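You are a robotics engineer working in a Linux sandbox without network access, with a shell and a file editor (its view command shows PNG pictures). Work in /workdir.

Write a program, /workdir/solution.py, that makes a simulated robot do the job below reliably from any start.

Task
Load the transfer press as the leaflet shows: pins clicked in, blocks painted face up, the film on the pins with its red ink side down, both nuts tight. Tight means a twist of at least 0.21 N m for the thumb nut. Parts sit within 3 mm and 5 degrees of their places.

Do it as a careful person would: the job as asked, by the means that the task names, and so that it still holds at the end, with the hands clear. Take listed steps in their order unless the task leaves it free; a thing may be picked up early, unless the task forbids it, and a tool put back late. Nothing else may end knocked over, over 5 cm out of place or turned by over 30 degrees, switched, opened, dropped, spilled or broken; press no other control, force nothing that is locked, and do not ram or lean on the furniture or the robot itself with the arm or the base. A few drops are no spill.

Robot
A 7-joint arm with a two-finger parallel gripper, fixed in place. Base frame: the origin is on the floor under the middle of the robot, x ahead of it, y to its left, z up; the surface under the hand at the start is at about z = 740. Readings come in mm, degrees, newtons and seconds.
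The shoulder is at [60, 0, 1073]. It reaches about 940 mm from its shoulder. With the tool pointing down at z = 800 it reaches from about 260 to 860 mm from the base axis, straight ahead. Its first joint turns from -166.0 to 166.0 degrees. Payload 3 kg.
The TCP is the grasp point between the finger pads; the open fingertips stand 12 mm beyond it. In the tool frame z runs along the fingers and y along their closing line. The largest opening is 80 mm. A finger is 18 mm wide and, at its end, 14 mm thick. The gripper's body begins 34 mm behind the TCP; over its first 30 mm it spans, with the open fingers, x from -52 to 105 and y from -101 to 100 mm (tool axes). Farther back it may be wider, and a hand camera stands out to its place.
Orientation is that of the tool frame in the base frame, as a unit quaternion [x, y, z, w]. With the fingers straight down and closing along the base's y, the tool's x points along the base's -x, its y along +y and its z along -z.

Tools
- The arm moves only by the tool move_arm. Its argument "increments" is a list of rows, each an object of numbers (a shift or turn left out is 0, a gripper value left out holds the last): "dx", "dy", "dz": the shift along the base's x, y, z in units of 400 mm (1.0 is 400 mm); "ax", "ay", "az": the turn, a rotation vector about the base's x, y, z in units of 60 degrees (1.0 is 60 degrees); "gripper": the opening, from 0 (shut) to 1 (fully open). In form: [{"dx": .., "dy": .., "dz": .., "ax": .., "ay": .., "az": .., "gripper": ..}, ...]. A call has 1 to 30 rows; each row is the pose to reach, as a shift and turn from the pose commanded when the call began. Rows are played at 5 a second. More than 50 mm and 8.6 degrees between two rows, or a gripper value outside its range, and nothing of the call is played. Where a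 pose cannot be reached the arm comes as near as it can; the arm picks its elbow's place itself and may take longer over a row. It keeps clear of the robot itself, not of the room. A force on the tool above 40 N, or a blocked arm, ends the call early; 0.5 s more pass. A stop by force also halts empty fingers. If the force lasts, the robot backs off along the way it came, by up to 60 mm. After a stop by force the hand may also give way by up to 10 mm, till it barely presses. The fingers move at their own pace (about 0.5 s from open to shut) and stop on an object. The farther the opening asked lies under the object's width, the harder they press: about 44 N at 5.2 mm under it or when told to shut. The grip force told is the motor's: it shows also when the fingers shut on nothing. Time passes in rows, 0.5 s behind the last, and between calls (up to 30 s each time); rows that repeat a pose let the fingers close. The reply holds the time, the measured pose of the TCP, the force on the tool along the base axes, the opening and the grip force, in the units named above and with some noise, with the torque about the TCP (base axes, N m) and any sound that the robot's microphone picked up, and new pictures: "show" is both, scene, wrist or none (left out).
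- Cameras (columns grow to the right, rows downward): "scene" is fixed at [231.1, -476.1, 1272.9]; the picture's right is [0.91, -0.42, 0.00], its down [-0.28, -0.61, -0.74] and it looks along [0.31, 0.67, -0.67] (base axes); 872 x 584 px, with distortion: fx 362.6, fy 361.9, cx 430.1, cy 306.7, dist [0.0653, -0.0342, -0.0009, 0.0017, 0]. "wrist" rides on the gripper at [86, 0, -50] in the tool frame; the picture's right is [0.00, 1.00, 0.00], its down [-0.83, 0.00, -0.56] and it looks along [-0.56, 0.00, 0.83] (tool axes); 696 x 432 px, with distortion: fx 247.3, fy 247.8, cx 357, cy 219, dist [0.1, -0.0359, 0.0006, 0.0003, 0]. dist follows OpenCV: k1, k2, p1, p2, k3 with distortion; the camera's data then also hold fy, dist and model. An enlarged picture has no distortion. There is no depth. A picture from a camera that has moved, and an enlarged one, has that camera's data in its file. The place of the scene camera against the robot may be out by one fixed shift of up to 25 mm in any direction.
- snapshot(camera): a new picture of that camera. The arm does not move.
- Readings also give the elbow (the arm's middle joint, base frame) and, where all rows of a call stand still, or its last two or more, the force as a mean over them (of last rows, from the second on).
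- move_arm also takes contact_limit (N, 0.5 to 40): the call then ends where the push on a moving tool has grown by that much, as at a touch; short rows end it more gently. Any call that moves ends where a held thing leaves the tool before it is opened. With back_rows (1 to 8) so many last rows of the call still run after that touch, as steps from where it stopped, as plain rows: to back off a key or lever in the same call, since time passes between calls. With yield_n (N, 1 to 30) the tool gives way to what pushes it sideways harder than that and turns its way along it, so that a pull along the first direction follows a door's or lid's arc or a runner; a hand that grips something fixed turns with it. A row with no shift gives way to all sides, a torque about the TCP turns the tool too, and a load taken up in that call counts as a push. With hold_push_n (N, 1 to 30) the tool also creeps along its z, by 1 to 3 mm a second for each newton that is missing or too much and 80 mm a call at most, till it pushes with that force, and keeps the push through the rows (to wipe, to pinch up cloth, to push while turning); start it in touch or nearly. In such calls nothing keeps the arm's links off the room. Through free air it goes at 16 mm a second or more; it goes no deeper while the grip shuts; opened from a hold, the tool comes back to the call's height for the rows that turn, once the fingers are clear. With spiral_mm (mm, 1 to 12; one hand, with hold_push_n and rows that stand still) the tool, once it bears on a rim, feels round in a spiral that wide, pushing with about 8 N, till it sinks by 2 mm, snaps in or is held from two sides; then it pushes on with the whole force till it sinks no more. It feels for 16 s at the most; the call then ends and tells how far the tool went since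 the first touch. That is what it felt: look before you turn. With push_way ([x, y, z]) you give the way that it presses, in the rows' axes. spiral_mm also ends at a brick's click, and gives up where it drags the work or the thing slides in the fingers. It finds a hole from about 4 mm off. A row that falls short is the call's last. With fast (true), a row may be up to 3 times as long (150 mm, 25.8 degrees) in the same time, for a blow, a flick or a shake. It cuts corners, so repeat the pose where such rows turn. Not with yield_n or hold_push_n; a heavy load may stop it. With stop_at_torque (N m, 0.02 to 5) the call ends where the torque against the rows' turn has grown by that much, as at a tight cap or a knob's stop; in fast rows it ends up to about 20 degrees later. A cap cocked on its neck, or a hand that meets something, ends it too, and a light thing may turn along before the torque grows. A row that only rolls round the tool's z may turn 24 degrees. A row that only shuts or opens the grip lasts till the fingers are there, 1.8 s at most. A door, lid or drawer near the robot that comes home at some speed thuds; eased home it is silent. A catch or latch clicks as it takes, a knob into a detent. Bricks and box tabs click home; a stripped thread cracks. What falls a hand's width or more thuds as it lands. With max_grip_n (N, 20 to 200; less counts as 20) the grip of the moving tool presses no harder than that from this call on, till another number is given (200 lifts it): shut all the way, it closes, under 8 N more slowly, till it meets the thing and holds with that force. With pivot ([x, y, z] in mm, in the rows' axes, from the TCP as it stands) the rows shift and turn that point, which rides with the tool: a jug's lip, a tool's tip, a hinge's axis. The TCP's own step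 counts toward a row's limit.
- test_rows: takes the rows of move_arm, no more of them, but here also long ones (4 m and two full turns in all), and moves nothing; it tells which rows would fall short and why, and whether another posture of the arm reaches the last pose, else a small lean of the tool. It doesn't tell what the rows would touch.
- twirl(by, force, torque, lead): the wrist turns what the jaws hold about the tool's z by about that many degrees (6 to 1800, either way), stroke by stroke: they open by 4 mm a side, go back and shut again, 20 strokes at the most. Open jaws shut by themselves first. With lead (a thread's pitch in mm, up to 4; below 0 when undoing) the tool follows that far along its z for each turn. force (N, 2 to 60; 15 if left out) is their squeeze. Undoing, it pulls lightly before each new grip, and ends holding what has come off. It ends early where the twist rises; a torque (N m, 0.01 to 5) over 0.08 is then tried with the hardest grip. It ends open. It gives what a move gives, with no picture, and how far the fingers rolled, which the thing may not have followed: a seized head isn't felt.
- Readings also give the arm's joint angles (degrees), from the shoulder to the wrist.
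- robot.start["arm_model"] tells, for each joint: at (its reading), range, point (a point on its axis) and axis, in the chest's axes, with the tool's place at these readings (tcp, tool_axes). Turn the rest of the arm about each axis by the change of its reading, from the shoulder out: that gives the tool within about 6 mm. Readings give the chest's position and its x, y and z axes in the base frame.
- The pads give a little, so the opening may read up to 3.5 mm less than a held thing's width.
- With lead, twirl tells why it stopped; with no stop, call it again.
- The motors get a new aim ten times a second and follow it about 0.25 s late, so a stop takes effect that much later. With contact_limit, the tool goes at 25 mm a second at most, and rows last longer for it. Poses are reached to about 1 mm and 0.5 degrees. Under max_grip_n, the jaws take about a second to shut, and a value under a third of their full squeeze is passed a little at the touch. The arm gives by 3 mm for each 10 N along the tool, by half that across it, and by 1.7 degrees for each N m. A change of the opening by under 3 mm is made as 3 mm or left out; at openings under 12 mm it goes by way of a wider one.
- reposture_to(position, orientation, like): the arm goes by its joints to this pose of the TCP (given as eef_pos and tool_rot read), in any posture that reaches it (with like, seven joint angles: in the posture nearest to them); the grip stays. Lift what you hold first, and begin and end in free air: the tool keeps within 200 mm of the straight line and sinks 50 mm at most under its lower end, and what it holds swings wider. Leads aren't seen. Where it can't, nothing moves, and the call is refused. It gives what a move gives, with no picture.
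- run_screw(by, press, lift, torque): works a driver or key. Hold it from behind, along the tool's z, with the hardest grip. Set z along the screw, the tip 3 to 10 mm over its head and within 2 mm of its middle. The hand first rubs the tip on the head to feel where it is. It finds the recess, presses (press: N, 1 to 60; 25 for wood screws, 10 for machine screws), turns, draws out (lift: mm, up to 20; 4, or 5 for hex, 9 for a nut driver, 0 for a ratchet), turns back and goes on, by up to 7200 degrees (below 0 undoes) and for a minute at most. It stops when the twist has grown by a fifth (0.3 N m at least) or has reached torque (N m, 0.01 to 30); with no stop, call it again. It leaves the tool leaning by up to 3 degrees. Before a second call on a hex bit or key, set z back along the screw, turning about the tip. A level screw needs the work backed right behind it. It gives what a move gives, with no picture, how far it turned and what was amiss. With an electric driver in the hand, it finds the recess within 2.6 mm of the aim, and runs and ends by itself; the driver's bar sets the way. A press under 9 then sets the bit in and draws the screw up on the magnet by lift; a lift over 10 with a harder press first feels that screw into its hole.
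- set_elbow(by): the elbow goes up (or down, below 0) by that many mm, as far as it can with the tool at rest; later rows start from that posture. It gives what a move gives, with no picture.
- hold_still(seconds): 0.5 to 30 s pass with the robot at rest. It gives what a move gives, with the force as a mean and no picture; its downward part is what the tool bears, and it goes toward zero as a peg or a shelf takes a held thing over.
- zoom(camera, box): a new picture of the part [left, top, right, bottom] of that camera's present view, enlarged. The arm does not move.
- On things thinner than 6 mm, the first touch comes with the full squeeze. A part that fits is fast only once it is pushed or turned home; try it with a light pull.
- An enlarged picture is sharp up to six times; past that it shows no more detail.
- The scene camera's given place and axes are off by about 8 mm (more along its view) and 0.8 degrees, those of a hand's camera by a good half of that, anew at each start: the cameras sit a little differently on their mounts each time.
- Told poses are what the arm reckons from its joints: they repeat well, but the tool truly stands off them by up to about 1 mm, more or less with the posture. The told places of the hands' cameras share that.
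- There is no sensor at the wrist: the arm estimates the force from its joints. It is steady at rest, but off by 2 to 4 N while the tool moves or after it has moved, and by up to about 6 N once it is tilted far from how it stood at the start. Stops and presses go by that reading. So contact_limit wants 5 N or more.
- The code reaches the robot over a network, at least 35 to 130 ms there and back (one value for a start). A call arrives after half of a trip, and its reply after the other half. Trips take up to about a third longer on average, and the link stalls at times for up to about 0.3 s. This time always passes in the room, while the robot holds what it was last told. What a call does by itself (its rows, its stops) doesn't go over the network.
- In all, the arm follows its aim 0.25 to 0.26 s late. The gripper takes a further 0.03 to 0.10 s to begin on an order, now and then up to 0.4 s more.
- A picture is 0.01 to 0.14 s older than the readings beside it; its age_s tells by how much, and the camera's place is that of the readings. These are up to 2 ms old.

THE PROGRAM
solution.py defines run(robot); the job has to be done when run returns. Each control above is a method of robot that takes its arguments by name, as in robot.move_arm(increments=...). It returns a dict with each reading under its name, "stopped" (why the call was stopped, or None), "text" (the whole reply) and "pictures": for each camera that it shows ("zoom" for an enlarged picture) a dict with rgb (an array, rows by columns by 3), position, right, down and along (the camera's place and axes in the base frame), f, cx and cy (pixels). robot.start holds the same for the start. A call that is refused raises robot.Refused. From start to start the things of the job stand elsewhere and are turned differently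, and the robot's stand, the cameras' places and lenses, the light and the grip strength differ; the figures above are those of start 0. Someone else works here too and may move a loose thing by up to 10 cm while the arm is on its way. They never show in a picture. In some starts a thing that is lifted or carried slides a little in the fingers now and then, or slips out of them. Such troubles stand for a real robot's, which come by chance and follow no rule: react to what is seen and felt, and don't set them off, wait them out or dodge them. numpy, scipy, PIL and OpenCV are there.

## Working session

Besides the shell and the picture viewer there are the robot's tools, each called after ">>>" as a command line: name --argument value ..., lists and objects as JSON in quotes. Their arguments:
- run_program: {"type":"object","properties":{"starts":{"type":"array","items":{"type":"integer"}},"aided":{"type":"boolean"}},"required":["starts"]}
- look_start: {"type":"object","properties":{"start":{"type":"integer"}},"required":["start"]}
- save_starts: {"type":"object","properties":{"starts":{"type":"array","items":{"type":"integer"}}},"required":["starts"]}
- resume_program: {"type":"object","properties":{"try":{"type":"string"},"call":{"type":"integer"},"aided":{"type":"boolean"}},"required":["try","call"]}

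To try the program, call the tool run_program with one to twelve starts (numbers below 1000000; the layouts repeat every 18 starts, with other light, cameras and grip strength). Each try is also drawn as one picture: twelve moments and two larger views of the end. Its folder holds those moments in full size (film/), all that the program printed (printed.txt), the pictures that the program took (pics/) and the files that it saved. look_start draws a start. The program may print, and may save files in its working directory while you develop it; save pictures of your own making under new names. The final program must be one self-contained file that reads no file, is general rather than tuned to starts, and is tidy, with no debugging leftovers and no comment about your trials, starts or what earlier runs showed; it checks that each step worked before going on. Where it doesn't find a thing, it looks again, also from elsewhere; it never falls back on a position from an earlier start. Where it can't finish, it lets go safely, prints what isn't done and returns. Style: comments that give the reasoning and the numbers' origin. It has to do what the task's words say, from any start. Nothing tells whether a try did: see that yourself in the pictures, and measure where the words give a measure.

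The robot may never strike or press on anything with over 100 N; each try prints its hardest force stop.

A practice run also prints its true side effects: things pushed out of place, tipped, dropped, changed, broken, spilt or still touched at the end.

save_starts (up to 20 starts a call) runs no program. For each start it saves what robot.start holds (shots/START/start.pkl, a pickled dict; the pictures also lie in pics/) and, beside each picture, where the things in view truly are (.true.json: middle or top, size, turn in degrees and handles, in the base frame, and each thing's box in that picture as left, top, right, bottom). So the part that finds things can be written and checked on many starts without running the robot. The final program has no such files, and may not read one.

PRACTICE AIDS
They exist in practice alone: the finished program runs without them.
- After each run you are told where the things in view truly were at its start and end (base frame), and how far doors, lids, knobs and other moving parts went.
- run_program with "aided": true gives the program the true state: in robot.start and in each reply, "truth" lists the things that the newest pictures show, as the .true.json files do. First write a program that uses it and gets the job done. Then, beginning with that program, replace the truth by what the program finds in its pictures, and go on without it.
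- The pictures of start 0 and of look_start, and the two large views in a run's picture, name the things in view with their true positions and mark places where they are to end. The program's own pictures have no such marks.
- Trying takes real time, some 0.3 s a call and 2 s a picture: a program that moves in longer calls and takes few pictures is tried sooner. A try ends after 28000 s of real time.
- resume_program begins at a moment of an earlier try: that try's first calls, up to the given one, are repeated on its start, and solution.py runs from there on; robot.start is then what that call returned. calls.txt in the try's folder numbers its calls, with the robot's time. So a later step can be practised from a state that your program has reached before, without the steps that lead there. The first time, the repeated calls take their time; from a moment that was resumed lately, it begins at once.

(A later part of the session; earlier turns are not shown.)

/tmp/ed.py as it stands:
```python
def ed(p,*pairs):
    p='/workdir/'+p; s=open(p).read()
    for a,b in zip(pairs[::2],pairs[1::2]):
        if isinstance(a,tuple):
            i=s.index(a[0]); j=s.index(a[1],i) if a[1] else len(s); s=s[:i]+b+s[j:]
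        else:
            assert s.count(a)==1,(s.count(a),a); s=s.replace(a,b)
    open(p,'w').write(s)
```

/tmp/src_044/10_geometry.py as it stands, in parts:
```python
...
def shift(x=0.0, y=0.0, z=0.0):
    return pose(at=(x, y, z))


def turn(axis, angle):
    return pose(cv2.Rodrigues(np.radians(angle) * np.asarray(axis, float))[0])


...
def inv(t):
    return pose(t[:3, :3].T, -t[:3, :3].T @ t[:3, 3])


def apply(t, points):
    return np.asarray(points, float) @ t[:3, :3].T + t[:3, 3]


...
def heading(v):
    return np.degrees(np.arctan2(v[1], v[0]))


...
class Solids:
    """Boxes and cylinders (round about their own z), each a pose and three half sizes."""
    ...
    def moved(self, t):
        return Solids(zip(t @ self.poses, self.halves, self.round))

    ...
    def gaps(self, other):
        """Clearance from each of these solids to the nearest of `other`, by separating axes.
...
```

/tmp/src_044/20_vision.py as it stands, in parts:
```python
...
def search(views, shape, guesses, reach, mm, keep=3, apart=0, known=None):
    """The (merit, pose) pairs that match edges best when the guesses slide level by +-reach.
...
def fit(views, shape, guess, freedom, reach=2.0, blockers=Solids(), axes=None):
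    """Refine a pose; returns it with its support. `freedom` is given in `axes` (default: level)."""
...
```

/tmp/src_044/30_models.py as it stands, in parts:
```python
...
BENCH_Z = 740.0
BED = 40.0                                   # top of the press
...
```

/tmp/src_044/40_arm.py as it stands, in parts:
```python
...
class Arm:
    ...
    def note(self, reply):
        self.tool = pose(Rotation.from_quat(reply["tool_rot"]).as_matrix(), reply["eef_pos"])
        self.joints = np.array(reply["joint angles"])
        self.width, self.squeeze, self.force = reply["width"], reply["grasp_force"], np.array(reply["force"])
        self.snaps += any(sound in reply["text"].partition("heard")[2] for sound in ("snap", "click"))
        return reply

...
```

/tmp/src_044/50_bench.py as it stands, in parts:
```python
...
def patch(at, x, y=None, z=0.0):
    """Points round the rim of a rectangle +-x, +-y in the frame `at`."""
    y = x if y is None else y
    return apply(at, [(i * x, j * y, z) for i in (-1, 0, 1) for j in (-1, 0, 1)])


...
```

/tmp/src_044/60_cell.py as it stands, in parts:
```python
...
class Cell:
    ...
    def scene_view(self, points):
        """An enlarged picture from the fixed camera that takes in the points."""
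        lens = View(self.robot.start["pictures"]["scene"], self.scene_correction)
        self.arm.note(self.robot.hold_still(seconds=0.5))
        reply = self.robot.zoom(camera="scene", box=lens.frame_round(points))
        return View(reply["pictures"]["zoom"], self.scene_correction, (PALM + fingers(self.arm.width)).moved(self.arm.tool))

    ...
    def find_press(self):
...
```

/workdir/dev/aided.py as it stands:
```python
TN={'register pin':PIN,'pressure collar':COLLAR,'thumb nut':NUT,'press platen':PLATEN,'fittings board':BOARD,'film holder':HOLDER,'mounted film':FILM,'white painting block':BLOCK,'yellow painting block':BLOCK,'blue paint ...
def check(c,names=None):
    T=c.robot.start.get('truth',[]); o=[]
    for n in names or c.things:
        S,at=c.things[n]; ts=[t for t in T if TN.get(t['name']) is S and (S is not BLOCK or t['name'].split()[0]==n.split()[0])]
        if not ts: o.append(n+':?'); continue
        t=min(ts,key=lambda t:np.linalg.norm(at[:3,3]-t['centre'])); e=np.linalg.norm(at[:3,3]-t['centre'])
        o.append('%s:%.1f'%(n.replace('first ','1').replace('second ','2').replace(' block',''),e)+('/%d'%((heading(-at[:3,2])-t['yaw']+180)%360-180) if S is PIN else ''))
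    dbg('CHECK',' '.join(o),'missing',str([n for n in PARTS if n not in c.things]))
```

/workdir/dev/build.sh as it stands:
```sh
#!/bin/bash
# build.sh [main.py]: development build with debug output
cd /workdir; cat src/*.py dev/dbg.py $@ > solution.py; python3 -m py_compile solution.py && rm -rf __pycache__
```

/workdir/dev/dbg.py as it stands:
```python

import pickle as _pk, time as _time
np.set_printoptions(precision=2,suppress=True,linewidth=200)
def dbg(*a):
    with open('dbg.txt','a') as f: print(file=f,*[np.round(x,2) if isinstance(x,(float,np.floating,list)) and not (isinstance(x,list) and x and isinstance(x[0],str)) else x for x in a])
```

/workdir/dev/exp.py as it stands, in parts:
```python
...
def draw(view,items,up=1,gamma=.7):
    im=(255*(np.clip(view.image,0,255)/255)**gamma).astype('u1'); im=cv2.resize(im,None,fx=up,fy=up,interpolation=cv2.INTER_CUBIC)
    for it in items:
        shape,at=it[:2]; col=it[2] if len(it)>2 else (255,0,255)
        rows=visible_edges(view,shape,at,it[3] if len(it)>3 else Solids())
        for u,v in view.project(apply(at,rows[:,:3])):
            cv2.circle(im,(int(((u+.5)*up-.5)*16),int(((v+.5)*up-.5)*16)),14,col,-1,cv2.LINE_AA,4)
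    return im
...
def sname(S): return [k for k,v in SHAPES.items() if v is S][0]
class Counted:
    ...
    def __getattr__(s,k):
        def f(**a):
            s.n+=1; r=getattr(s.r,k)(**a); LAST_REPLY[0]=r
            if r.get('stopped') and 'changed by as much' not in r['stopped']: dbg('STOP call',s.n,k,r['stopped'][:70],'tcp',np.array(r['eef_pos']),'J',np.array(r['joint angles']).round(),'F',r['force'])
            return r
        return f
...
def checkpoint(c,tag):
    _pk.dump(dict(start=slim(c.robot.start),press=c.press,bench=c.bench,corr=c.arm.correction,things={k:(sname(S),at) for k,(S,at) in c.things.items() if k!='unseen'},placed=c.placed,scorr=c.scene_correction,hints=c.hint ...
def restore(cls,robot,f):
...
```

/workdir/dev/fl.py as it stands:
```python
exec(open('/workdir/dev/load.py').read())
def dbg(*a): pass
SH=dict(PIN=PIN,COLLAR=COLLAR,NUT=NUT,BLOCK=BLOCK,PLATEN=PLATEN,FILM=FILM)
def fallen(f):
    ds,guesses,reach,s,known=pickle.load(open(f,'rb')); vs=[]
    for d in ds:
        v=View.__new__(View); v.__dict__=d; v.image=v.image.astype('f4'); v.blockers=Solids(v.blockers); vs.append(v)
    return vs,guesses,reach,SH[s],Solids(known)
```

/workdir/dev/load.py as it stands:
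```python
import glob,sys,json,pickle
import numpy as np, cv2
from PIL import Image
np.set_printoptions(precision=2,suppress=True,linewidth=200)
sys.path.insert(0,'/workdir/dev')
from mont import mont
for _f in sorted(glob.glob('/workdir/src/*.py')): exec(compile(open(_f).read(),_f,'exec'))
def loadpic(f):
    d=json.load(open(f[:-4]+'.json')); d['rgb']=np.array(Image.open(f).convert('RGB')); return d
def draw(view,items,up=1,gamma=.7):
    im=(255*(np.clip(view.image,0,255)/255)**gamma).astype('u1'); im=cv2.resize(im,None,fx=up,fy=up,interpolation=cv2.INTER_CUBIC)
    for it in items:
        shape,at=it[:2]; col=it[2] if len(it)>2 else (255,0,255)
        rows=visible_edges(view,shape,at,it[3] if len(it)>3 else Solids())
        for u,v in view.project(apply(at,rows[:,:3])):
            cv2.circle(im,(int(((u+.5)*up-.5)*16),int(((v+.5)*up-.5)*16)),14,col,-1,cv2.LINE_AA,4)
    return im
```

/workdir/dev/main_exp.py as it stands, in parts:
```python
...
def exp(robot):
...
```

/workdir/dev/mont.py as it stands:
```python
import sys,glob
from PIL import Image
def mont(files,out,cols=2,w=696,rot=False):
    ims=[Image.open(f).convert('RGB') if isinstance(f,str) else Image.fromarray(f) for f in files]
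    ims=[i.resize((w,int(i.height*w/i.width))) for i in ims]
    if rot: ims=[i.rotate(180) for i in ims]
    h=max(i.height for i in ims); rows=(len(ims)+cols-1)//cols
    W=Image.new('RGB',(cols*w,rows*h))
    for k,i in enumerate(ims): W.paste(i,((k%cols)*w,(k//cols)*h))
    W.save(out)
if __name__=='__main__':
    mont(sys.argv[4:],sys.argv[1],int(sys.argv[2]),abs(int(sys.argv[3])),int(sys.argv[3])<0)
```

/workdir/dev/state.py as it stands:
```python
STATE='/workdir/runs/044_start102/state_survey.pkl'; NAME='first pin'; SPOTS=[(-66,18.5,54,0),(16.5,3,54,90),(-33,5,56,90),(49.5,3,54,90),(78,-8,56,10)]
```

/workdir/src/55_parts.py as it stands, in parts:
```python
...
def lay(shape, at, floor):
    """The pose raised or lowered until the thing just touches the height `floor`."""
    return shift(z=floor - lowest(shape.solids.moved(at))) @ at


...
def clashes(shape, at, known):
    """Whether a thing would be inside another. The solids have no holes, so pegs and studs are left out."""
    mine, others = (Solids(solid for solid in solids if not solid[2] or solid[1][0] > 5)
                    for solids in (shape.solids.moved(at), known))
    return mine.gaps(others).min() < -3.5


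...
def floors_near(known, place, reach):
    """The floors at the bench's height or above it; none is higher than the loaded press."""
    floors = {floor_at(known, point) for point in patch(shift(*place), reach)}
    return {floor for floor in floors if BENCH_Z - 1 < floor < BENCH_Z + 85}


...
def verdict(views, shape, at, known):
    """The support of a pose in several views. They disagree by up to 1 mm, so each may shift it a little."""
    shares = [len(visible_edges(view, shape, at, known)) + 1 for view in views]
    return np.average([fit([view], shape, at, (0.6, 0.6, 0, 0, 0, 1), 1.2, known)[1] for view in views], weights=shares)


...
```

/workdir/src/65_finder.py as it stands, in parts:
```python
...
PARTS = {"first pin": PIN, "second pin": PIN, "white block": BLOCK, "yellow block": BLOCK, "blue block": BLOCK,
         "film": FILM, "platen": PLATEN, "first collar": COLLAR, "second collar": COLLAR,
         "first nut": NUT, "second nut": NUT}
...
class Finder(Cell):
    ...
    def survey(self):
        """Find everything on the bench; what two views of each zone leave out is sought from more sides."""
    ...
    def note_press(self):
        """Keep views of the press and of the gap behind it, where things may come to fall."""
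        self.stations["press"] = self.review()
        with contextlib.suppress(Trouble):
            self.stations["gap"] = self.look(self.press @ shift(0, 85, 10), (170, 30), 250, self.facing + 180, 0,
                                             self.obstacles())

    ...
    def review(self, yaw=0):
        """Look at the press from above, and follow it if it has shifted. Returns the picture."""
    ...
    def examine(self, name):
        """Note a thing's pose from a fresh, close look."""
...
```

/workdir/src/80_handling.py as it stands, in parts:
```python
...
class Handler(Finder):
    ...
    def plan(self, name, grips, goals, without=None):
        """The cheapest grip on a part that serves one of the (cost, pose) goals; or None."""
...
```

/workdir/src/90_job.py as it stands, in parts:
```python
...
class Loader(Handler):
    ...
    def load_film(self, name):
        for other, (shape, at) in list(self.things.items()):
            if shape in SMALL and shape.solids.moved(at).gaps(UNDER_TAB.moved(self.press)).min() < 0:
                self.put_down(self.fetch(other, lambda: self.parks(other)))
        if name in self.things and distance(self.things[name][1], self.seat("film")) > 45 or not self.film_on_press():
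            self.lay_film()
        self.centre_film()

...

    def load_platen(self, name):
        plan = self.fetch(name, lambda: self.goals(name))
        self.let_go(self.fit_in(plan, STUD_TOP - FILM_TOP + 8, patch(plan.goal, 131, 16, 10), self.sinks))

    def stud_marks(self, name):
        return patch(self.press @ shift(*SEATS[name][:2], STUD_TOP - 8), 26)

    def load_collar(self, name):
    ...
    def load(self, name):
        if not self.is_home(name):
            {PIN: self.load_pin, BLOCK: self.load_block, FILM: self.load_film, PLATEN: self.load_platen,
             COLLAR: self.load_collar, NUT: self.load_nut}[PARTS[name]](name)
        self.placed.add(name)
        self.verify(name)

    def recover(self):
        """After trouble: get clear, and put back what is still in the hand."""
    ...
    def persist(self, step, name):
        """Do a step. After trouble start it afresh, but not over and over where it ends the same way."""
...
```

```bash
cd /workdir; cat > dev/drop.py <<'EOF'
_if=identify_fallen; NF=[0]
def identify_fallen(views,guesses,reach,shape,known):
    ds=[]
    for v in views:
        d=dict(v.__dict__); d['image']=np.clip(d['image']+.5,0,255).astype('u1'); d['blockers']=list(d['blockers']); d['before']=None; ds.append(d)
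    _pk.dump((ds,guesses,reach,sname(shape),list(known)),open('fallen_%d.pkl'%NF[0],'wb')); dbg('   fallen file',NF[0]); NF[0]+=1
    return _if(views,guesses,reach,shape,known)
class Dropper(Counted):
    def arm_drops(s,c,drops): s.c=c; s.due={n:list(v) for n,v in drops.items()}
    def move_arm(s,**a):
        call=Counted.__getattr__(s,'move_arm'); c=s.__dict__.get('c'); rows=a['increments']
        if c is None or not c.held or not s.__dict__.get('due',{}).get(c.held.name) or len(a)>1 or rows[0]==rows[-1] and len(rows)>1: return call(**a)
        n=c.held.name; due=s.due[n]
        if due[0]>=len(rows): due[0]-=len(rows); return call(**a)
        k=due.pop(0); g=min(1,(c.arm.width+12)/80)
        rows=[dict(r) for r in rows[:k+1]]; rows+=[dict(rows[-1],gripper=g)]*4
        call(increments=rows); r=call(increments=[dict(gripper=0)]*2); Counted.__getattr__(s,'hold_still')(seconds=2)
        key={'pin':'pin','collar':'collar','nut':'nut','block':n.split()[0]}.get(n.split()[-1],n); key='mounted' if n=='film' else key
        snap=Counted.__getattr__(s,'snapshot')(camera='scene')
        T=[(apply(inv(c.bench),t['centre']).round().tolist(),round((t['yaw']-heading(c.bench[:3,0])+180)%360-180)) for t in snap.get('truth',[]) if key in t['name']]
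        v=c.scene_view(patch(c.press,330,220,40)); cv2.imwrite('drop%d.jpg'%s.n,draw(v,[])[...,::-1])
        dbg('DROP',n,'call',s.n,'true',str(T)); c.arm.note(r); _cp(c,'drop%d'%s.n); r['stopped']='dev drop'; return r
def _cp(c,tag):
    (name,_,hold)=c.held; h=dict(c.hints); lost_at=c.arm.tool@hold
    c.hints=dict(h,**{name:[lost_at]+[plan.goal for plan in (c.taken,c.bound) if np.linalg.norm((plan.goal-lost_at)[:2,3])<25]}); checkpoint(c,tag); c.hints=h
def run(robot):
    global T0; T0=_time.time()
    try:
        if 'STATE' in globals(): c=restore(Loader,robot,STATE); c.robot.__class__=Dropper; c.robot.n+=CALL
        else:
            c=Loader(Dropper(robot)); c.find_press(); c.survey(); c.note_press(); check(c); checkpoint(c,'survey')
        c.robot.arm_drops(c,DROPS)
        class Quit(Exception): pass
        def nosurvey(): raise Quit('survey wanted')
        c.survey=nosurvey
        if 'drop' in globals().get('STATE',''): c.recover(); c.review()
        for name in PARTS:
            if name in c.placed or name in globals().get('SKIP',()): continue
            try: c.persist(c.load,name); dbg('DONE',name,'real %.0f'%(_time.time()-T0)); checkpoint(c,'load_'+name.replace(' ',''))
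            except (Trouble,Quit) as t:
                dbg('FAILED',name,str(t)); break
            if name==LAST: break
    except Exception:
        import traceback; dbg(traceback.format_exc()); raise
EOF
for s in 97 98 100 101 102; do echo $s $(grep -E 'CHECKPOINT load_(blueblock|film)' runs/044_start$s/dbg.txt | cut -c17-); grep -A6 -E '^pick (platen|film)' runs/044_start$s/dbg.txt | grep -E '^(pick|cross)' | sed 's/  */ /g' | cut -c1-150; done
```

```text
97 blueblock call 535 film call 624
pick film [-261.53 12.45 82.86 -0.05 0. 1. -0.04] tool [-221.38 15.11 145.71 -1.46 -0.5 -0.04 -0.86] cost 0.0 open 22 
pick film [ 0.49 49.68 69.92 0.03 -0. 0.96 0.27] tool [-39.51 32.73 130.59 -8.79 0.5 0.23 -0.83] cost 0.0 open 22 
cross 1 0 16.29 15 218
pick film [-260.57 11.29 83. -0.08 0. 1. 0.02] tool [-220.45 10.15 145.91 -179.51 -0.5 0.02 -0.86] cost 0.0 open 22 
pick platen [285.88 34.11 21. 87.44 0. 0. 1. ] tool [285.88 34.11 33.8 -92.56 0. 0. -1. ] cost 0.0 open 31.0 
cross 1 0 15.49 17 174
98 blueblock call 392 film call 452
pick film [-272.15 19.14 83.41 0.38 -0.01 1. -0.02] tool [-231.94 20.78 146.25 179.65 -0.5 -0.02 -0.86] cost 0.0 open 22 
pick platen [305.51 103.56 21.05 77.79 0. 0. 1. ] tool [303.82 95.74 36.46 77.79 0.15 0.69 -0.71] cost 23.0 open 31.0 
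100 blueblock call 312 film call 372
pick film [-265.3 12.03 82.91 5.38 -0.09 1. -0.02] tool [-225.55 17.06 145.86 -175.29 -0.5 -0.06 -0.87] cost 0.0 open 22 
pick platen [309.54 -24.93 20.97 88.29 0. 0. 1. ] tool [309.54 -24.93 33.77 -91.71 0. 0. -1. ] cost 0.0 open 31.0 
cross 1 0 19.0 18 150
101 blueblock call 374 film call 463
pick film [-271.58 12.79 83.33 1.82 -0.03 1. -0.02] tool [-231.35 15.48 146.13 -178.92 -0.5 -0.04 -0.86] cost 0.0 open 22 
pick platen [297.77 -72.59 21.01 91.63 0. 0. 1. ] tool [297.77 -72.59 33.81 -88.37 0. 0. -1. ] cost 0.0 open 31.0 
cross 1 0 15.16 17 150
102 blueblock call 419 film call 479
pick film [-263.54 7.95 83.31 2.33 -0.04 1. -0.02] tool [-223.81 10.88 146.41 -178.36 -0.5 -0.04 -0.87] cost 0.0 open 22 
pick platen [304.31 33.78 21.04 87.44 0. 0. 1. ] tool [304.31 33.78 33.84 -92.56 0. 0. -1. ] cost 0.0 open 31.0 
cross 1 0 15.78 18 155
```

```bash
cd /workdir; cat > dev/dt.sh <<'EOF'
#!/bin/bash
# dt.sh state call drops last [extra]
cd /workdir; echo "STATE='/workdir/runs/$1.pkl'; CALL=$2; DROPS=$3; LAST='$4'; $5" > dev/state.py; dev/build.sh dev/exp.py dev/aided.py dev/state.py dev/drop.py; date
EOF
cat > dev/dl.sh <<'EOF'
#!/bin/bash
cd /workdir; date; grep -E "^(DROP|LOST|TROUBLE|FAILED|DONE|STOP|HUB|fallen|pick|put down|inspect|novel .*\(0\.0[1-9]|   fallen file|Traceback|.*Error|film on|stroke${2})" runs/$1*/dbg.txt | sed 's/  */ /g; s/np.float64//g; s/array//; s/stopped in row/row/; s/: the force on the tool changed by as much//' | cut -c1-${3:-150}
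EOF
chmod +x dev/dt.sh dev/dl.sh; dev/dt.sh 044_start100/state_load_film 372 "{'platen':[10]}" platen
```

```text
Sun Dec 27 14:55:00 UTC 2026
```

>>> resume_program --try "044_start100" --call 372 --aided true

```text
start 100: the program ran to its end; ended at 806 s after 102 calls; force stops 0; side effects: none; picture: runs/047_start100/film.png
truly, at the start (base frame, mm): white painting block middle [516.0, 199.0, 749.0], turned -51.0 degrees; yellow painting block middle [626.0, 104.0, 749.0], turned -107.0 degrees; blue painting block middle [439.0, 281.0, 749.0], turned 51.0 degrees; pressure collar middle [308.0, 491.0, 745.0], turned 169.0 degrees; pressure collar middle [460.0, 577.0, 745.0], turned 122.0 degrees; mounted film middle [424.0, 488.0, 823.0], turned -40.0 degrees; press platen middle [805.0, 56.0, 761.0], turned 43.0 degrees; register pin middle [487.0, 135.0, 747.0], turned 75.0 degrees; thumb nut middle [313.0, 326.0, 752.0], turned 25.0 degrees; register pin middle [399.0, 216.0, 747.0], turned -26.0 degrees; thumb nut middle [566.0, 167.0, 748.0], turned -171.0 degrees
truly, at the end (base frame, mm): white painting block middle [550.0, 332.0, 789.0], turned -45.0 degrees; yellow painting block middle [596.0, 286.0, 789.0], turned 135.0 degrees; blue painting block middle [643.0, 239.0, 789.0], turned 134.0 degrees; pressure collar middle [308.0, 491.0, 745.0], turned 169.0 degrees; pressure collar middle [460.0, 577.0, 745.0], turned 122.0 degrees; mounted film middle [559.0, 264.0, 793.0], turned -45.0 degrees; press platen middle [658.0, 49.0, 763.0], turned -8.0 degrees; register pin middle [671.0, 289.0, 789.0], turned -126.0 degrees; thumb nut middle [313.0, 326.0, 752.0], turned 25.0 degrees; register pin middle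 [600.0, 359.0, 789.0], turned -114.0 degrees; thumb nut middle [566.0, 167.0, 748.0], turned -172.0 degrees; film holder middle [424.0, 488.0, 756.0], turned -39.0 degrees; fittings board middle [349.0, 391.0, 748.0], turned -45.0 degrees; leaflet middle [722.0, 411.0, 873.0], turned -45.0 degrees; transfer press middle [604.0, 293.0, 789.0], turned -45.0 degrees
truly, parts that move: brown mailer left inner wall turns from 90 (shut) to 0 (open) degrees: -0 at the start, -0 to -0 on the way, -0 at the end; brown mailer left wall top turns from 90 (shut) to 0 (open) degrees: -0 at the start, -0 to -0 on the way, -0 at the end; brown mailer left outer wall turns from 90 (shut) to 0 (open) degrees: -0 at the start, -0 to -0 on the way, -0 at the end; brown mailer left back ear turns from 90 (shut) to 0 (open) degrees: 0 at the start, 0 to 0 on the way, 0 at the end; brown mailer left lid wing turns from 90 (shut) to 0 (open) degrees: 0 at the start, 0 to 0 on the way, 0 at the end; brown mailer left front ear turns from 90 (shut) to 0 (open) degrees: -0 at the start, -0 to -0 on the way, -0 at the end
Trouble with the platen: a move ended early (dev drop).
```

```bash
cd /workdir; dev/dl.sh 047; ls runs/047*/drop*.jpg
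```

```text
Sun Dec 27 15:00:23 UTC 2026
inspect 1 0.94 ('PLATEN', ([309.26, -24.91, 20.99, 88.3 , 0. , 0. , 1. ]))
pick platen [309.26 -24.91 20.99 88.3 0. 0. 1. ] tool [309.26 -24.91 33.79 -91.7 0. 0. -1. ] cost 0.0 open 31.0 
DROP platen call 395 true [([211.0, -133.0, 23.0], 37)]
TROUBLE platen a move ended early (dev drop)
LOST platen [128.2 -15.26 138.69 34.55 0.01 0. 1. ]
novel press (0.026, [25.0, -69.0, 66.0])
inspect 1 0 None
inspect 2 0 None
 fallen file 0
fallen 0 None
novel (230, -120, 0) (0.025, [219.0, -62.0, 8.0])
inspect 1 0.29 ('PLATEN', ([ 210.53, -136.75, 21. , -142.98, 0. , 0. , 1. ]))
inspect 2 0.25 ('PLATEN', ([ 211.35, -136.85, 20.99, -142.68, 0. , 0. , 1. ]))
 fallen file 1
fallen 0 None
novel (230, -120, 60) (0.031, [334.0, -66.0, 8.0])
inspect 1 0.28 ('PLATEN', ([ 263.83, -98.49, 20.99, -143.51, 0. , 0. , 1. ]))
inspect 2 0.23 ('PLATEN', ([ 291.23, -77.19, 20.98, -143.1 , 0. , 0. , 1. ]))
 fallen file 2
fallen 0.3 [ 294.38 -80.44 36.11 -142.97 0.25 -0.32 0.92]
novel (-10, -135, 0) (0.027, [80.0, -156.0, 8.0])
inspect 1 0.26 ('PLATEN', ([ 148.64, -183.66, 21. , -143.05, 0. , 0. , 1. ]))
inspect 2 0 None
 fallen file 3
fallen 0 None
novel (-10, -135, 60) (0.025, [69.0, -152.0, 8.0])
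novel (305, 90, 0) (0.059, [232.0, -34.0, 8.0])
novel (305, 90, 60) (0.058, [231.0, -34.0, 8.0])
FAILED platen survey wanted
runs/047_start100/drop395.jpg
```

```bash
cd /workdir; python3 - <<'EOF'
exec(open('/workdir/dev/fl.py').read())
fs=['/workdir/runs/047_start100/drop395.jpg']
for k in (1,):
    vs,g,r,S,kn=fallen('/workdir/runs/047_start100/fallen_%d.pkl'%k)
    for i,v in enumerate(vs):
        cv2.imwrite('/tmp/f%d_%d.png'%(k,i),draw(v,[(S,g[-1])])[...,::-1]); fs.append('/tmp/f%d_%d.png'%(k,i))
import subprocess; subprocess.run(['python3','dev/mont.py','/tmp/m.png','2','700']+fs)
EOF
```

```text
(no output)
```

View /tmp/m.png

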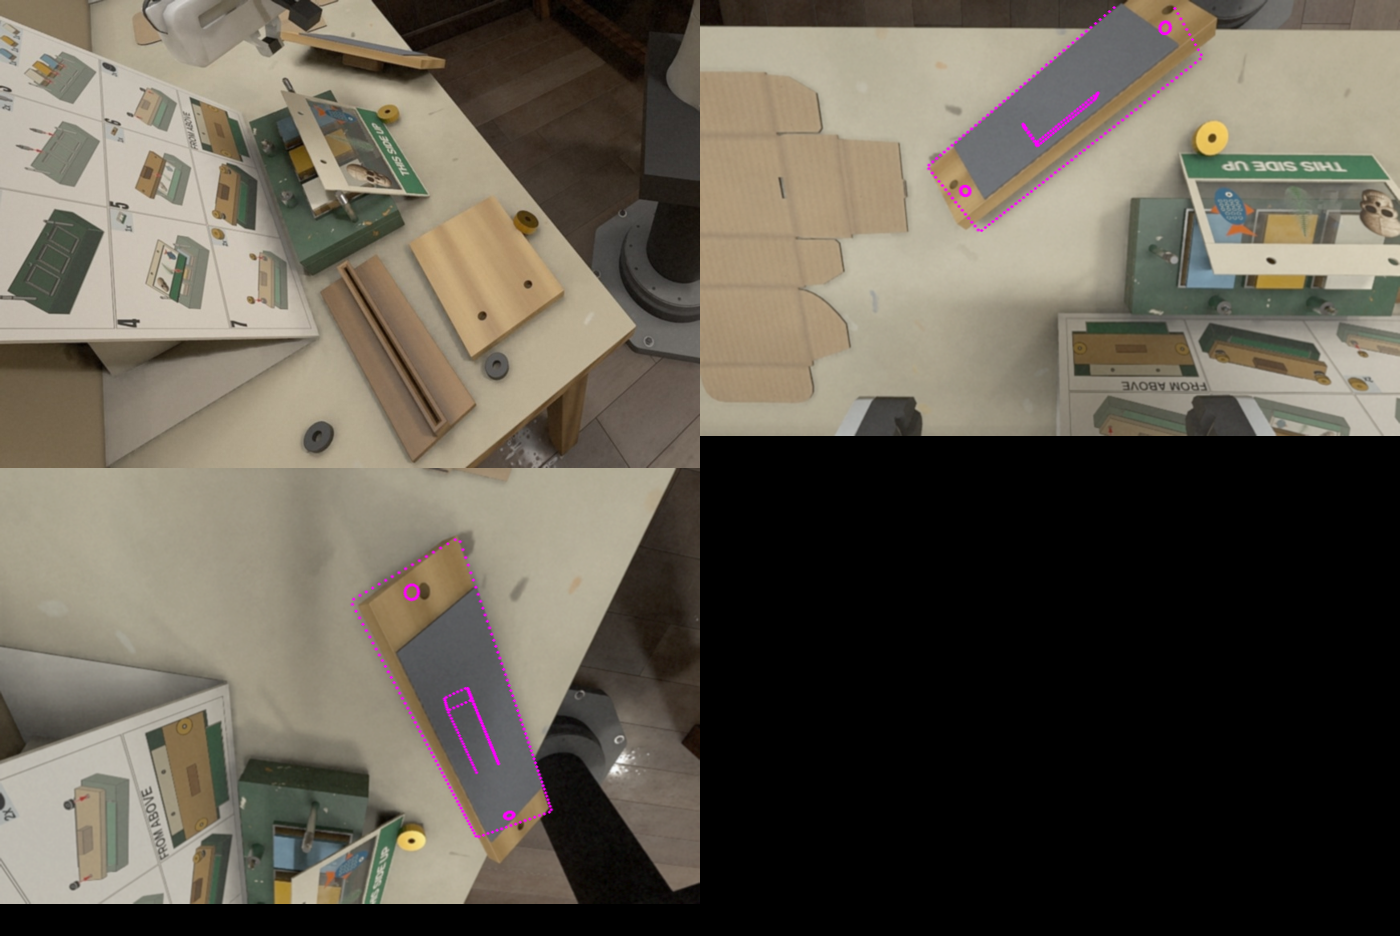

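```bash
cd /workdir; cat > /tmp/e.py <<'EOF'
exec(open('/tmp/ed.py').read())
ed('src/90_job.py',
'''    def load_platen(self, name):
''','''    def load_platen(self, name):
        # If it has fallen beside the press, it may have knocked the film off its pins on the way.
        if name in self.hints:
            self.examine(name)
            if self.things[name][1][2, 3] < BENCH_Z + BED:
                self.load_film("film")
''')
EOF
python3 /tmp/e.py; dev/dt.sh 044_start100/state_load_film 372 "{'platen':[4,19]}" platen
```

```text
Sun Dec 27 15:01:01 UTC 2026
```

>>> resume_program --try "044_start100" --call 372 --aided true

```text
start 100: the program ran to its end; ended at 801 s after 122 calls; force stops 0; side effects: none; picture: runs/048_start100/film.png
truly, at the start (base frame, mm): white painting block middle [516.0, 199.0, 749.0], turned -51.0 degrees; yellow painting block middle [626.0, 104.0, 749.0], turned -107.0 degrees; blue painting block middle [439.0, 281.0, 749.0], turned 51.0 degrees; pressure collar middle [308.0, 491.0, 745.0], turned 169.0 degrees; pressure collar middle [460.0, 577.0, 745.0], turned 122.0 degrees; mounted film middle [424.0, 488.0, 823.0], turned -40.0 degrees; press platen middle [805.0, 56.0, 761.0], turned 43.0 degrees; register pin middle [487.0, 135.0, 747.0], turned 75.0 degrees; thumb nut middle [313.0, 326.0, 752.0], turned 25.0 degrees; register pin middle [399.0, 216.0, 747.0], turned -26.0 degrees; thumb nut middle [566.0, 167.0, 748.0], turned -171.0 degrees
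truly, at the end (base frame, mm): pressure collar middle [308.0, 491.0, 745.0], turned 169.0 degrees; pressure collar middle [460.0, 577.0, 745.0], turned 122.0 degrees; mounted film middle [593.0, 282.0, 799.0], turned -45.0 degrees; press platen middle [597.0, 284.0, 821.0], turned -45.0 degrees; register pin middle [671.0, 289.0, 788.0], turned -126.0 degrees; thumb nut middle [313.0, 326.0, 752.0], turned 25.0 degrees; register pin middle [600.0, 359.0, 789.0], turned -114.0 degrees; thumb nut middle [566.0, 167.0, 748.0], turned -171.0 degrees; leaflet middle [722.0, 411.0, 873.0], turned -45.0 degrees; transfer press middle [604.0, 293.0, 789.0], turned -45.0 degrees; film holder middle [424.0, 488.0, 756.0], turned -39.0 degrees; fittings board middle [349.0, 391.0, 748.0], turned -45.0 degrees
truly, parts that move: brown mailer left inner wall turns from 90 (shut) to 0 (open) degrees: -0 at the start, -0 to -0 on the way, -0 at the end; brown mailer left wall top turns from 90 (shut) to 0 (open) degrees: -0 at the start, -0 to -0 on the way, -0 at the end; brown mailer left back ear turns from 90 (shut) to 0 (open) degrees: 0 at the start, 0 to 0 on the way, 0 at the end; brown mailer left outer wall turns from 90 (shut) to 0 (open) degrees: -0 at the start, -0 to -0 on the way, -0 at the end; brown mailer left lid wing turns from 90 (shut) to 0 (open) degrees: 0 at the start, 0 to 0 on the way, 0 at the end; brown mailer left front ear turns from 90 (shut) to 0 (open) degrees: -0 at the start, -0 to -0 on the way, -0 at the end
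Trouble with the platen: a move ended early (dev drop).
Trouble with the platen: a move ended early (dev drop).
```

```bash
cd /workdir; dev/dl.sh 048; ls runs/048*/drop*.jpg
```

```text
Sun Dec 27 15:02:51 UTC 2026
inspect 1 0.93 ('PLATEN', ([309.72, -25.03, 20.98, 88.29, 0. , 0. , 1. ]))
pick platen [309.72 -25.03 20.98 88.29 0. 0. 1. ] tool [309.72 -25.03 33.78 -91.71 0. 0. -1. ] cost 0.0 open 31.0 
DROP platen call 395 true [([233.0, -20.0, 21.0], 66)]
TROUBLE platen a move ended early (dev drop)
LOST platen [236.38 -20.17 77.3 65.57 0.01 0. 1. ]
novel (230, -120, 0) (0.026, [211.0, -60.0, 8.0])
inspect 1 0.88 ('PLATEN', ([232.81, -20.87, 20.99, 65.88, 0. , 0. , 1. ]))
film on press 0.98 [-0.29 0.64 -0.07 -0.14 -0.06 0.1 ]
film on press 0.97 [-0.56 0.56 0.04 -0.11 -0.02 0.13]
inspect 1 0.93 ('PLATEN', ([232.88, -20.86, 21.01, 65.87, 0. , 0. , 1. ]))
pick platen [232.88 -20.86 21.01 65.87 0. 0. 1. ] tool [ 232.88 -20.86 35.18 -114.13 -0.07 -0.16 -0.98] cost 3.33 open 31.0 
DROP platen call 443 true [([0.0, -10.0, 81.0], 0)]
TROUBLE platen a move ended early (dev drop)
LOST platen [ 0.29 -11.24 127.49 0.2 0. -0. 1. ]
inspect 1 0 None
inspect 2 0 None
 fallen file 0
fallen 0.85 [ 0.04 -11.21 81.34 0.36 -0. 0.01 1. ]
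inspect 1 0 None
inspect 2 0 None
 fallen file 1
fallen 0.84 [ -0.15 -11.19 81.18 0.37 0. 0. 1. ]
pick platen [ -0.15 -11.19 81.18 0.37 0. 0. 1. ] tool [ -0.14 -11.16 93.98 0.37 0. 0. -1. ] cost 0.0 open 31.0 
DONE platen real 85
runs/048_start100/drop395.jpg
runs/048_start100/drop443.jpg
```

```bash
cd /workdir; dev/dt.sh 044_start100/state_load_film 372 "{'platen':[15]}" platen
```

```text
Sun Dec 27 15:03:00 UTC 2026
```

>>> resume_program --try "044_start100" --call 372 --aided true

```text
start 100: the program ran to its end; ended at 808 s after 99 calls; force stops 0; side effects: none; picture: runs/049_start100/film.png
truly, at the start (base frame, mm): white painting block middle [516.0, 199.0, 749.0], turned -51.0 degrees; yellow painting block middle [626.0, 104.0, 749.0], turned -107.0 degrees; blue painting block middle [439.0, 281.0, 749.0], turned 51.0 degrees; pressure collar middle [308.0, 491.0, 745.0], turned 169.0 degrees; pressure collar middle [460.0, 577.0, 745.0], turned 122.0 degrees; mounted film middle [424.0, 488.0, 823.0], turned -40.0 degrees; press platen middle [805.0, 56.0, 761.0], turned 43.0 degrees; register pin middle [487.0, 135.0, 747.0], turned 75.0 degrees; thumb nut middle [313.0, 326.0, 752.0], turned 25.0 degrees; register pin middle [399.0, 216.0, 747.0], turned -26.0 degrees; thumb nut middle [566.0, 167.0, 748.0], turned -171.0 degrees
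truly, at the end (base frame, mm): white painting block middle [550.0, 332.0, 789.0], turned -45.0 degrees; yellow painting block middle [596.0, 285.0, 789.0], turned 135.0 degrees; blue painting block middle [643.0, 238.0, 789.0], turned 135.0 degrees; pressure collar middle [308.0, 491.0, 745.0], turned 169.0 degrees; pressure collar middle [460.0, 577.0, 745.0], turned 122.0 degrees; mounted film middle [591.0, 282.0, 805.0], turned -46.0 degrees; press platen middle [614.0, 265.0, 842.0], turned -34.0 degrees; thumb nut middle [313.0, 326.0, 752.0], turned 25.0 degrees; register pin middle [600.0, 359.0, 789.0], turned -114.0 degrees; thumb nut middle [566.0, 167.0, 748.0], turned -171.0 degrees; brown mailer left inner wall middle [842.0, -40.0, 741.0], turned to -0.0 degrees (shut 90.0, open 0.0); brown mailer left wall top middle [865.0, -62.0, 741.0], turned to -0.0 degrees (shut 90.0, open 0.0); brown mailer left back ear middle [950.0, -36.0, 741.0], turned to 0.0 degrees (shut 90.0, open 0.0); brown mailer left outer wall middle [887.0, -85.0, 741.0], turned to -0.0 degrees (shut 90.0, open 0.0); brown mailer left lid wing middle [1014.0, 14.0, 741.0], turned to 0.0 degrees (shut 90.0, open 0.0); brown mailer left front ear middle [839.0, -148.0, 741.0], turned to -0.0 degrees (shut 90.0, open 0.0)
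truly, parts that move: brown mailer left inner wall turns from 90 (shut) to 0 (open) degrees: -0 at the start, -0 to -0 on the way, -0 at the end; brown mailer left wall top turns from 90 (shut) to 0 (open) degrees: -0 at the start, -0 to -0 on the way, -0 at the end; brown mailer left back ear turns from 90 (shut) to 0 (open) degrees: 0 at the start, 0 to 0 on the way, 0 at the end; brown mailer left outer wall turns from 90 (shut) to 0 (open) degrees: -0 at the start, -0 to -0 on the way, -0 at the end; brown mailer left lid wing turns from 90 (shut) to 0 (open) degrees: 0 at the start, 0 to 0 on the way, 0 at the end; brown mailer left front ear turns from 90 (shut) to 0 (open) degrees: -0 at the start, -0 to -0 on the way, -0 at the end
Trouble with the platen: a move ended early (dev drop).
```

```bash
cd /workdir; dev/dl.sh 049; dev/dt.sh 044_start100/state_load_film 372 "{'platen':[7]}" platen
```

```text
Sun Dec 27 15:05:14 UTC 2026
inspect 1 0.93 ('PLATEN', ([309.46, -24.95, 20.96, 88.3 , 0. , 0. , 1. ]))
pick platen [309.46 -24.95 20.96 88.3 0. 0. 1. ] tool [309.46 -24.95 33.76 -91.7 0. 0. -1. ] cost 0.0 open 31.0 
DROP platen call 395 true [([27.0, -12.0, 102.0], 11)]
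TROUBLE platen a move ended early (dev drop)
LOST platen [ 36.51 -12.45 138.49 9.84 0.01 -0. 1. ]
inspect 1 0 None
inspect 2 0 None
 fallen file 0
fallen 0 None
inspect 1 0 None
inspect 2 0 None
 fallen file 1
fallen 0 None
inspect 1 0.22 ('PLATEN', ([381.23, -73.78, 21. , 90.02, 0. , 0. , 1. ]))
inspect 2 0.11 ('PLATEN', ([381.35, -75.53, 21. , 87.43, 0. , 0. , 1. ]))
 fallen file 2
fallen 0 None
inspect 1 0 None
inspect 2 0 None
 fallen file 3
fallen 0 None
FAILED platen survey wanted
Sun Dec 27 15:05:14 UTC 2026
```

>>> resume_program --try "044_start100" --call 372 --aided true

```text
start 100: the program ran to its end; ended at 830 s after 121 calls; force stops 0; side effects: none; picture: runs/050_start100/film.png
truly, at the start (base frame, mm): white painting block middle [516.0, 199.0, 749.0], turned -51.0 degrees; yellow painting block middle [626.0, 104.0, 749.0], turned -107.0 degrees; blue painting block middle [439.0, 281.0, 749.0], turned 51.0 degrees; pressure collar middle [308.0, 491.0, 745.0], turned 169.0 degrees; pressure collar middle [460.0, 577.0, 745.0], turned 122.0 degrees; mounted film middle [424.0, 488.0, 823.0], turned -40.0 degrees; press platen middle [805.0, 56.0, 761.0], turned 43.0 degrees; register pin middle [487.0, 135.0, 747.0], turned 75.0 degrees; thumb nut middle [313.0, 326.0, 752.0], turned 25.0 degrees; register pin middle [399.0, 216.0, 747.0], turned -26.0 degrees; thumb nut middle [566.0, 167.0, 748.0], turned -171.0 degrees
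truly, at the end (base frame, mm): white painting block middle [550.0, 332.0, 789.0], turned -45.0 degrees; yellow painting block middle [596.0, 285.0, 789.0], turned 135.0 degrees; blue painting block middle [643.0, 239.0, 789.0], turned 134.0 degrees; pressure collar middle [308.0, 491.0, 745.0], turned 169.0 degrees; pressure collar middle [460.0, 577.0, 745.0], turned 122.0 degrees; mounted film middle [480.0, 206.0, 750.0], turned -43.0 degrees; press platen middle [701.0, 120.0, 761.0], turned 14.0 degrees; register pin middle [671.0, 289.0, 789.0], turned -126.0 degrees; thumb nut middle [313.0, 326.0, 752.0], turned 25.0 degrees; register pin middle [600.0, 359.0, 789.0], turned -114.0 degrees; thumb nut middle [566.0, 167.0, 748.0], turned -171.0 degrees; transfer press middle [604.0, 293.0, 789.0], turned -45.0 degrees; fittings board middle [349.0, 391.0, 748.0], turned -45.0 degrees; leaflet middle [722.0, 412.0, 873.0], turned -45.0 degrees; film holder middle [424.0, 488.0, 756.0], turned -39.0 degrees
truly, parts that move: brown mailer left inner wall turns from 90 (shut) to 0 (open) degrees: -0 at the start, -0 to -0 on the way, -0 at the end; brown mailer left wall top turns from 90 (shut) to 0 (open) degrees: -0 at the start, -0 to -0 on the way, -0 at the end; brown mailer left back ear turns from 90 (shut) to 0 (open) degrees: 0 at the start, 0 to 0 on the way, 0 at the end; brown mailer left outer wall turns from 90 (shut) to 0 (open) degrees: -0 at the start, -0 to -0 on the way, -0 at the end; brown mailer left lid wing turns from 90 (shut) to 0 (open) degrees: 0 at the start, 0 to 0 on the way, 0 at the end; brown mailer left front ear turns from 90 (shut) to 0 (open) degrees: -0 at the start, -0 to -0 on the way, -0 at the end
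Trouble with the platen: a move ended early (dev drop).
Trouble with the platen: there is no way to take hold of the film.
Trouble with the platen: there is no way to take hold of the film.
Trouble with the platen: there is no way to take hold of the film.
```

```bash
cd /workdir; dev/dl.sh 050; python3 dev/mont.py /tmp/m.png 2 700 runs/049*/drop*.jpg runs/050*/drop*.jpg
```

```text
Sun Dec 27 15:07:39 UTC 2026
inspect 1 0.93 ('PLATEN', ([309.46, -24.95, 20.96, 88.3 , 0. , 0. , 1. ]))
pick platen [309.46 -24.95 20.96 88.3 0. 0. 1. ] tool [309.46 -24.95 33.76 -91.7 0. 0. -1. ] cost 0.0 open 31.0 
DROP platen call 395 true [([191.0, -53.0, 21.0], 59)]
TROUBLE platen a move ended early (dev drop)
LOST platen [181.93 -18.6 137.03 49.93 0.02 0. 1. ]
novel (230, -120, 0) (0.031, [125.0, -91.0, 8.0])
inspect 1 0.85 ('PLATEN', ([190.55, -53.54, 20.98, 59.32, 0. , 0. , 1. ]))
film on press 0.35 [-37.4 -13.52 2.86 7.06 0.38 0.05]
inspect 1 0 None
inspect 2 0 None
 fallen file 0
fallen 0.47 [ -6.83 -10.24 70.38 -179.46 -0.01 0.13 0.99]
inspect 1 0.86 ('HOLDER', ([-264.84, 10.47, 16. , -174.32, 0. , 0. , 1. ]))
novel press (0.029, [86.0, -84.0, 8.0])
inspect 1 0 None
inspect 2 0 None
 fallen file 1
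fallen 0.51 [ 14.58 -61.75 86.07 -0.03 -0. -1. -0.04]
novel (-10, -135, 0) (0.073, [-25.0, -185.0, 8.0]) (0.071, [95.0, -184.0, 8.0]) (0.057, [-117.0, -84.0, 8.0])
inspect 1 0 None
inspect 2 0 None
 fallen file 2
fallen 0.98 [ -26.22 -148.89 10.41 -178.09 -0.1 -0. 1. ]
TROUBLE platen there is no way to take hold of the film
inspect 1 0.94 ('PLATEN', ([190.83, -53.39, 21.02, 59.3 , 0. , 0. , 1. ]))
inspect 1 0 None
inspect 2 0 None
 fallen file 3
fallen 0.98 [ -26.04 -148.86 10.6 1.94 0.1 0.01 -1. ]
TROUBLE platen there is no way to take hold of the film
inspect 1 0.94 ('PLATEN', ([190.57, -53.55, 20.99, 59.3 , 0. , 0. , 1. ]))
inspect 1 0 None
inspect 2 0 None
 fallen file 4
fallen 0.98 [ -26.05 -148.9 10.5 1.94 0.1 0. -1. ]
TROUBLE platen there is no way to take hold of the film
FAILED platen there is no way to take hold of the film
```

View /tmp/m.png

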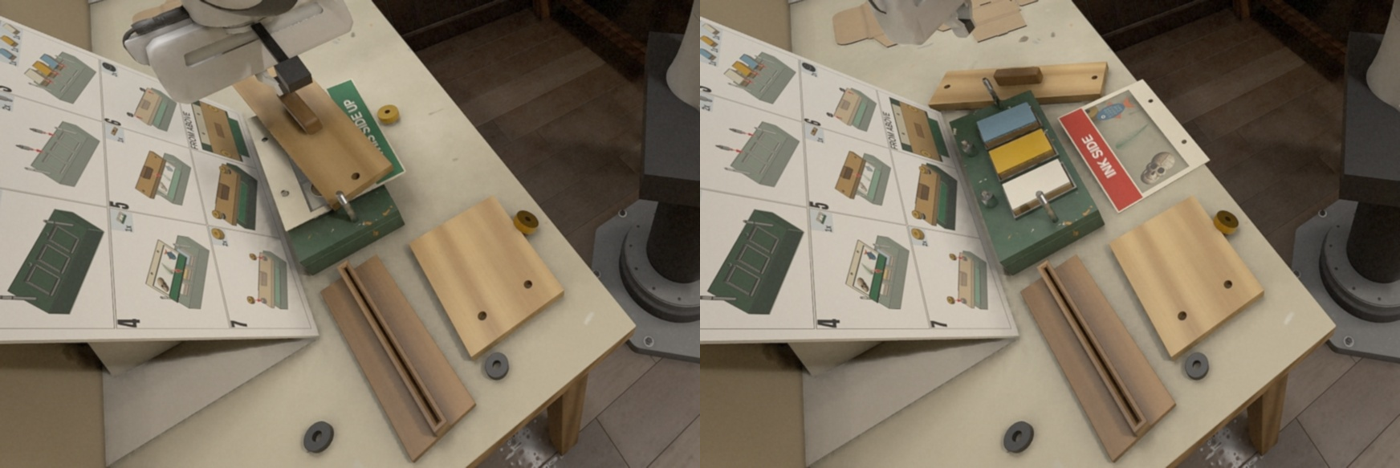

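```bash
cd /workdir; cat > /tmp/t3.py <<'EOF'
exec(open('/workdir/dev/fl.py').read())
import time
P=pickle.load(open('/workdir/runs/044_start100/state_load_film.pkl','rb'))['press']
def rel(at): r=inv(P)@at; return np.r_[r[:3,3],heading(r[:3,0]),r[:3,2]]
vs,guesses,reach,shape,known=fallen('/workdir/runs/049_start100/fallen_0.pkl')
mm, place = max(0.7, shape.radius / 30), guesses[0][:3, 3]
print(mm,reach,floors_near(known, place, shape.radius),rel(guesses[0]))
tips=[turn(axis, tip) for axis in (X, Y) for tip in range(-90, 91, 15)]
bearers=Solids(solid for solid in known if solid[0][2, 2] > 0.999)
starts=list(guesses)
for floor in floors_near(known, place, shape.radius):
    ways = [shift(*place[:2], floor) @ turn(Z, yaw) @ way for way in (lay(shape, tip, 0) for tip in tips) for yaw in range(0, 360, 6)]
    starts+=[at for _,at in search(vs,shape,ways,reach,mm,4)]
best=(0,None)
for s in starts:
    at=s
    for width in (4*mm,2*mm): at=fit(vs,shape,at,(width,width,2*width,8,8,5),width,known)[0]
    v=verdict(vs,shape,at,known); best=max(best,(v,at),key=lambda b:b[0])
    print(rel(s).round(1),'->',rel(at).round(2),'%.2f'%v,'%.1f'%shape.solids.moved(at).gaps(bearers).min(),clashes(shape,at,known))
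fs=[]
for i,v in enumerate(vs): cv2.imwrite('/tmp/f%d.png'%i,draw(v,[(shape,best[1])])[...,::-1]); fs.append('/tmp/f%d.png'%i)
import subprocess; subprocess.run(['python3','dev/mont.py','/tmp/m.png','2','700']+fs)
EOF
python3 /tmp/t3.py
```

```text
4.646541425858831 70.0 {np.float64(800.0), np.float64(740.0), np.float64(745.0), np.float64(780.0), np.float64(756.0)} [-13.15 -68.94  66.    45.     0.     0.     1.  ]
[-13.1 -68.9  66.   45.    0.    0.    1. ] -> [-21.81 -72.52  69.16  42.37  -0.03  -0.01   1.  ] 0.10 -11.7 True
[ -9.9  19.8 194.  -75.   -0.3   1.    0. ] -> [  -5.78   27.55  197.71 -119.35   -0.27    0.96    0.1 ] 0.26 -1.0 False
[ -3.3  19.8 194.  105.   -0.3   1.    0. ] -> [ -1.53  25.41 200.96  61.27  -0.27   0.96   0.11] 0.23 2.1 False
[ -6.6  23.1 194.   99.   -0.2   1.    0. ] -> [ -3.15  29.53 197.12  61.21  -0.19   0.98   0.11] 0.24 -1.5 False
[ -29.6   13.2  101.  -165.    -0.3    1.     0. ] -> [ -30.64   21.86   94.88 -168.42   -0.2     0.97    0.11] 0.25 -10.6 True
[ 26.3 -49.2 134.  -81.   -0.2   1.    0. ] -> [ 44.18 -49.2  141.31 -15.96  -0.16   0.99   0.02] 0.45 -43.5 True
[ 26.3 -49.2 134.   99.   -0.2   1.    0. ] -> [ 44.18 -49.2  141.31 164.04  -0.16   0.99   0.02] 0.45 -43.5 True
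[ 42.7 -45.9  41.    9.   -0.2   1.    0. ] -> [ 44.1  -46.26  42.16  11.09  -0.19   0.98   0.  ] 0.88 -26.7 True
[  32.9  -49.2   41.  -171.    -0.2    1.     0. ] -> [  32.81  -48.75   43.97 -168.9    -0.19    0.98   -0.  ] 0.85 -27.0 True
[ 26.3 -49.2 139.   99.   -0.2   1.    0. ] -> [  29.18  -47.65  106.83 -130.51    0.01    1.     -0.04] 0.31 -36.1 True
[ 19.7 -49.2 139.  -81.   -0.2   1.    0. ] -> [ 18.69 -48.06  99.43 124.44   0.01   1.    -0.04] 0.27 -35.6 True
[  32.9  -49.2   46.  -171.    -0.2    1.     0. ] -> [  32.55  -47.83   51.4  -168.87   -0.19    0.98    0.03] 0.63 -34.3 True
[ 42.7 -45.9  46.    9.   -0.2   1.    0. ] -> [ 42.59 -45.39  50.22  11.34  -0.2    0.98   0.04] 0.72 -33.1 True
[ 59.1 -42.7 174.   99.   -0.2   1.    0. ] -> [ 53.75 -47.75 183.46  26.7   -0.19   0.98   0.03] 0.64 -14.8 True
[  6.6 -82.1 174.   87.    0.1   1.    0. ] -> [   5.86  -78.91  182.35 -101.46    0.02    1.     -0.04] 0.57 -1.4 False
[ -9.9  26.3 174.  105.   -0.3   1.    0. ] -> [ -7.23  30.58 174.96  53.39  -0.27   0.96   0.07] 0.17 -23.3 True
[ -9.9  26.3 174.  -75.   -0.3   1.    0. ] -> [  -7.23   30.58  174.96 -126.61   -0.27    0.96    0.07] 0.17 -23.3 True
[  32.9  -49.2   57.  -171.    -0.2    1.     0. ] -> [  26.32  -36.45   86.82 -168.93   -0.18    0.92    0.36] 0.41 -19.3 True
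[ 42.7 -45.9  57.    9.   -0.2   1.    0. ] -> [ 29.37 -35.05  83.2   11.1   -0.18   0.91   0.38] 0.44 -23.2 True
[ 26.3 -49.2 150.  -81.   -0.2   1.    0. ] -> [ 25.81 -47.75 104.59 127.98   0.01   1.    -0.04] 0.27 -36.0 True
[ 26.3 -49.2 150.   99.   -0.2   1.    0. ] -> [ 25.81 -47.75 104.59 -52.02   0.01   1.    -0.04] 0.27 -36.0 True
```

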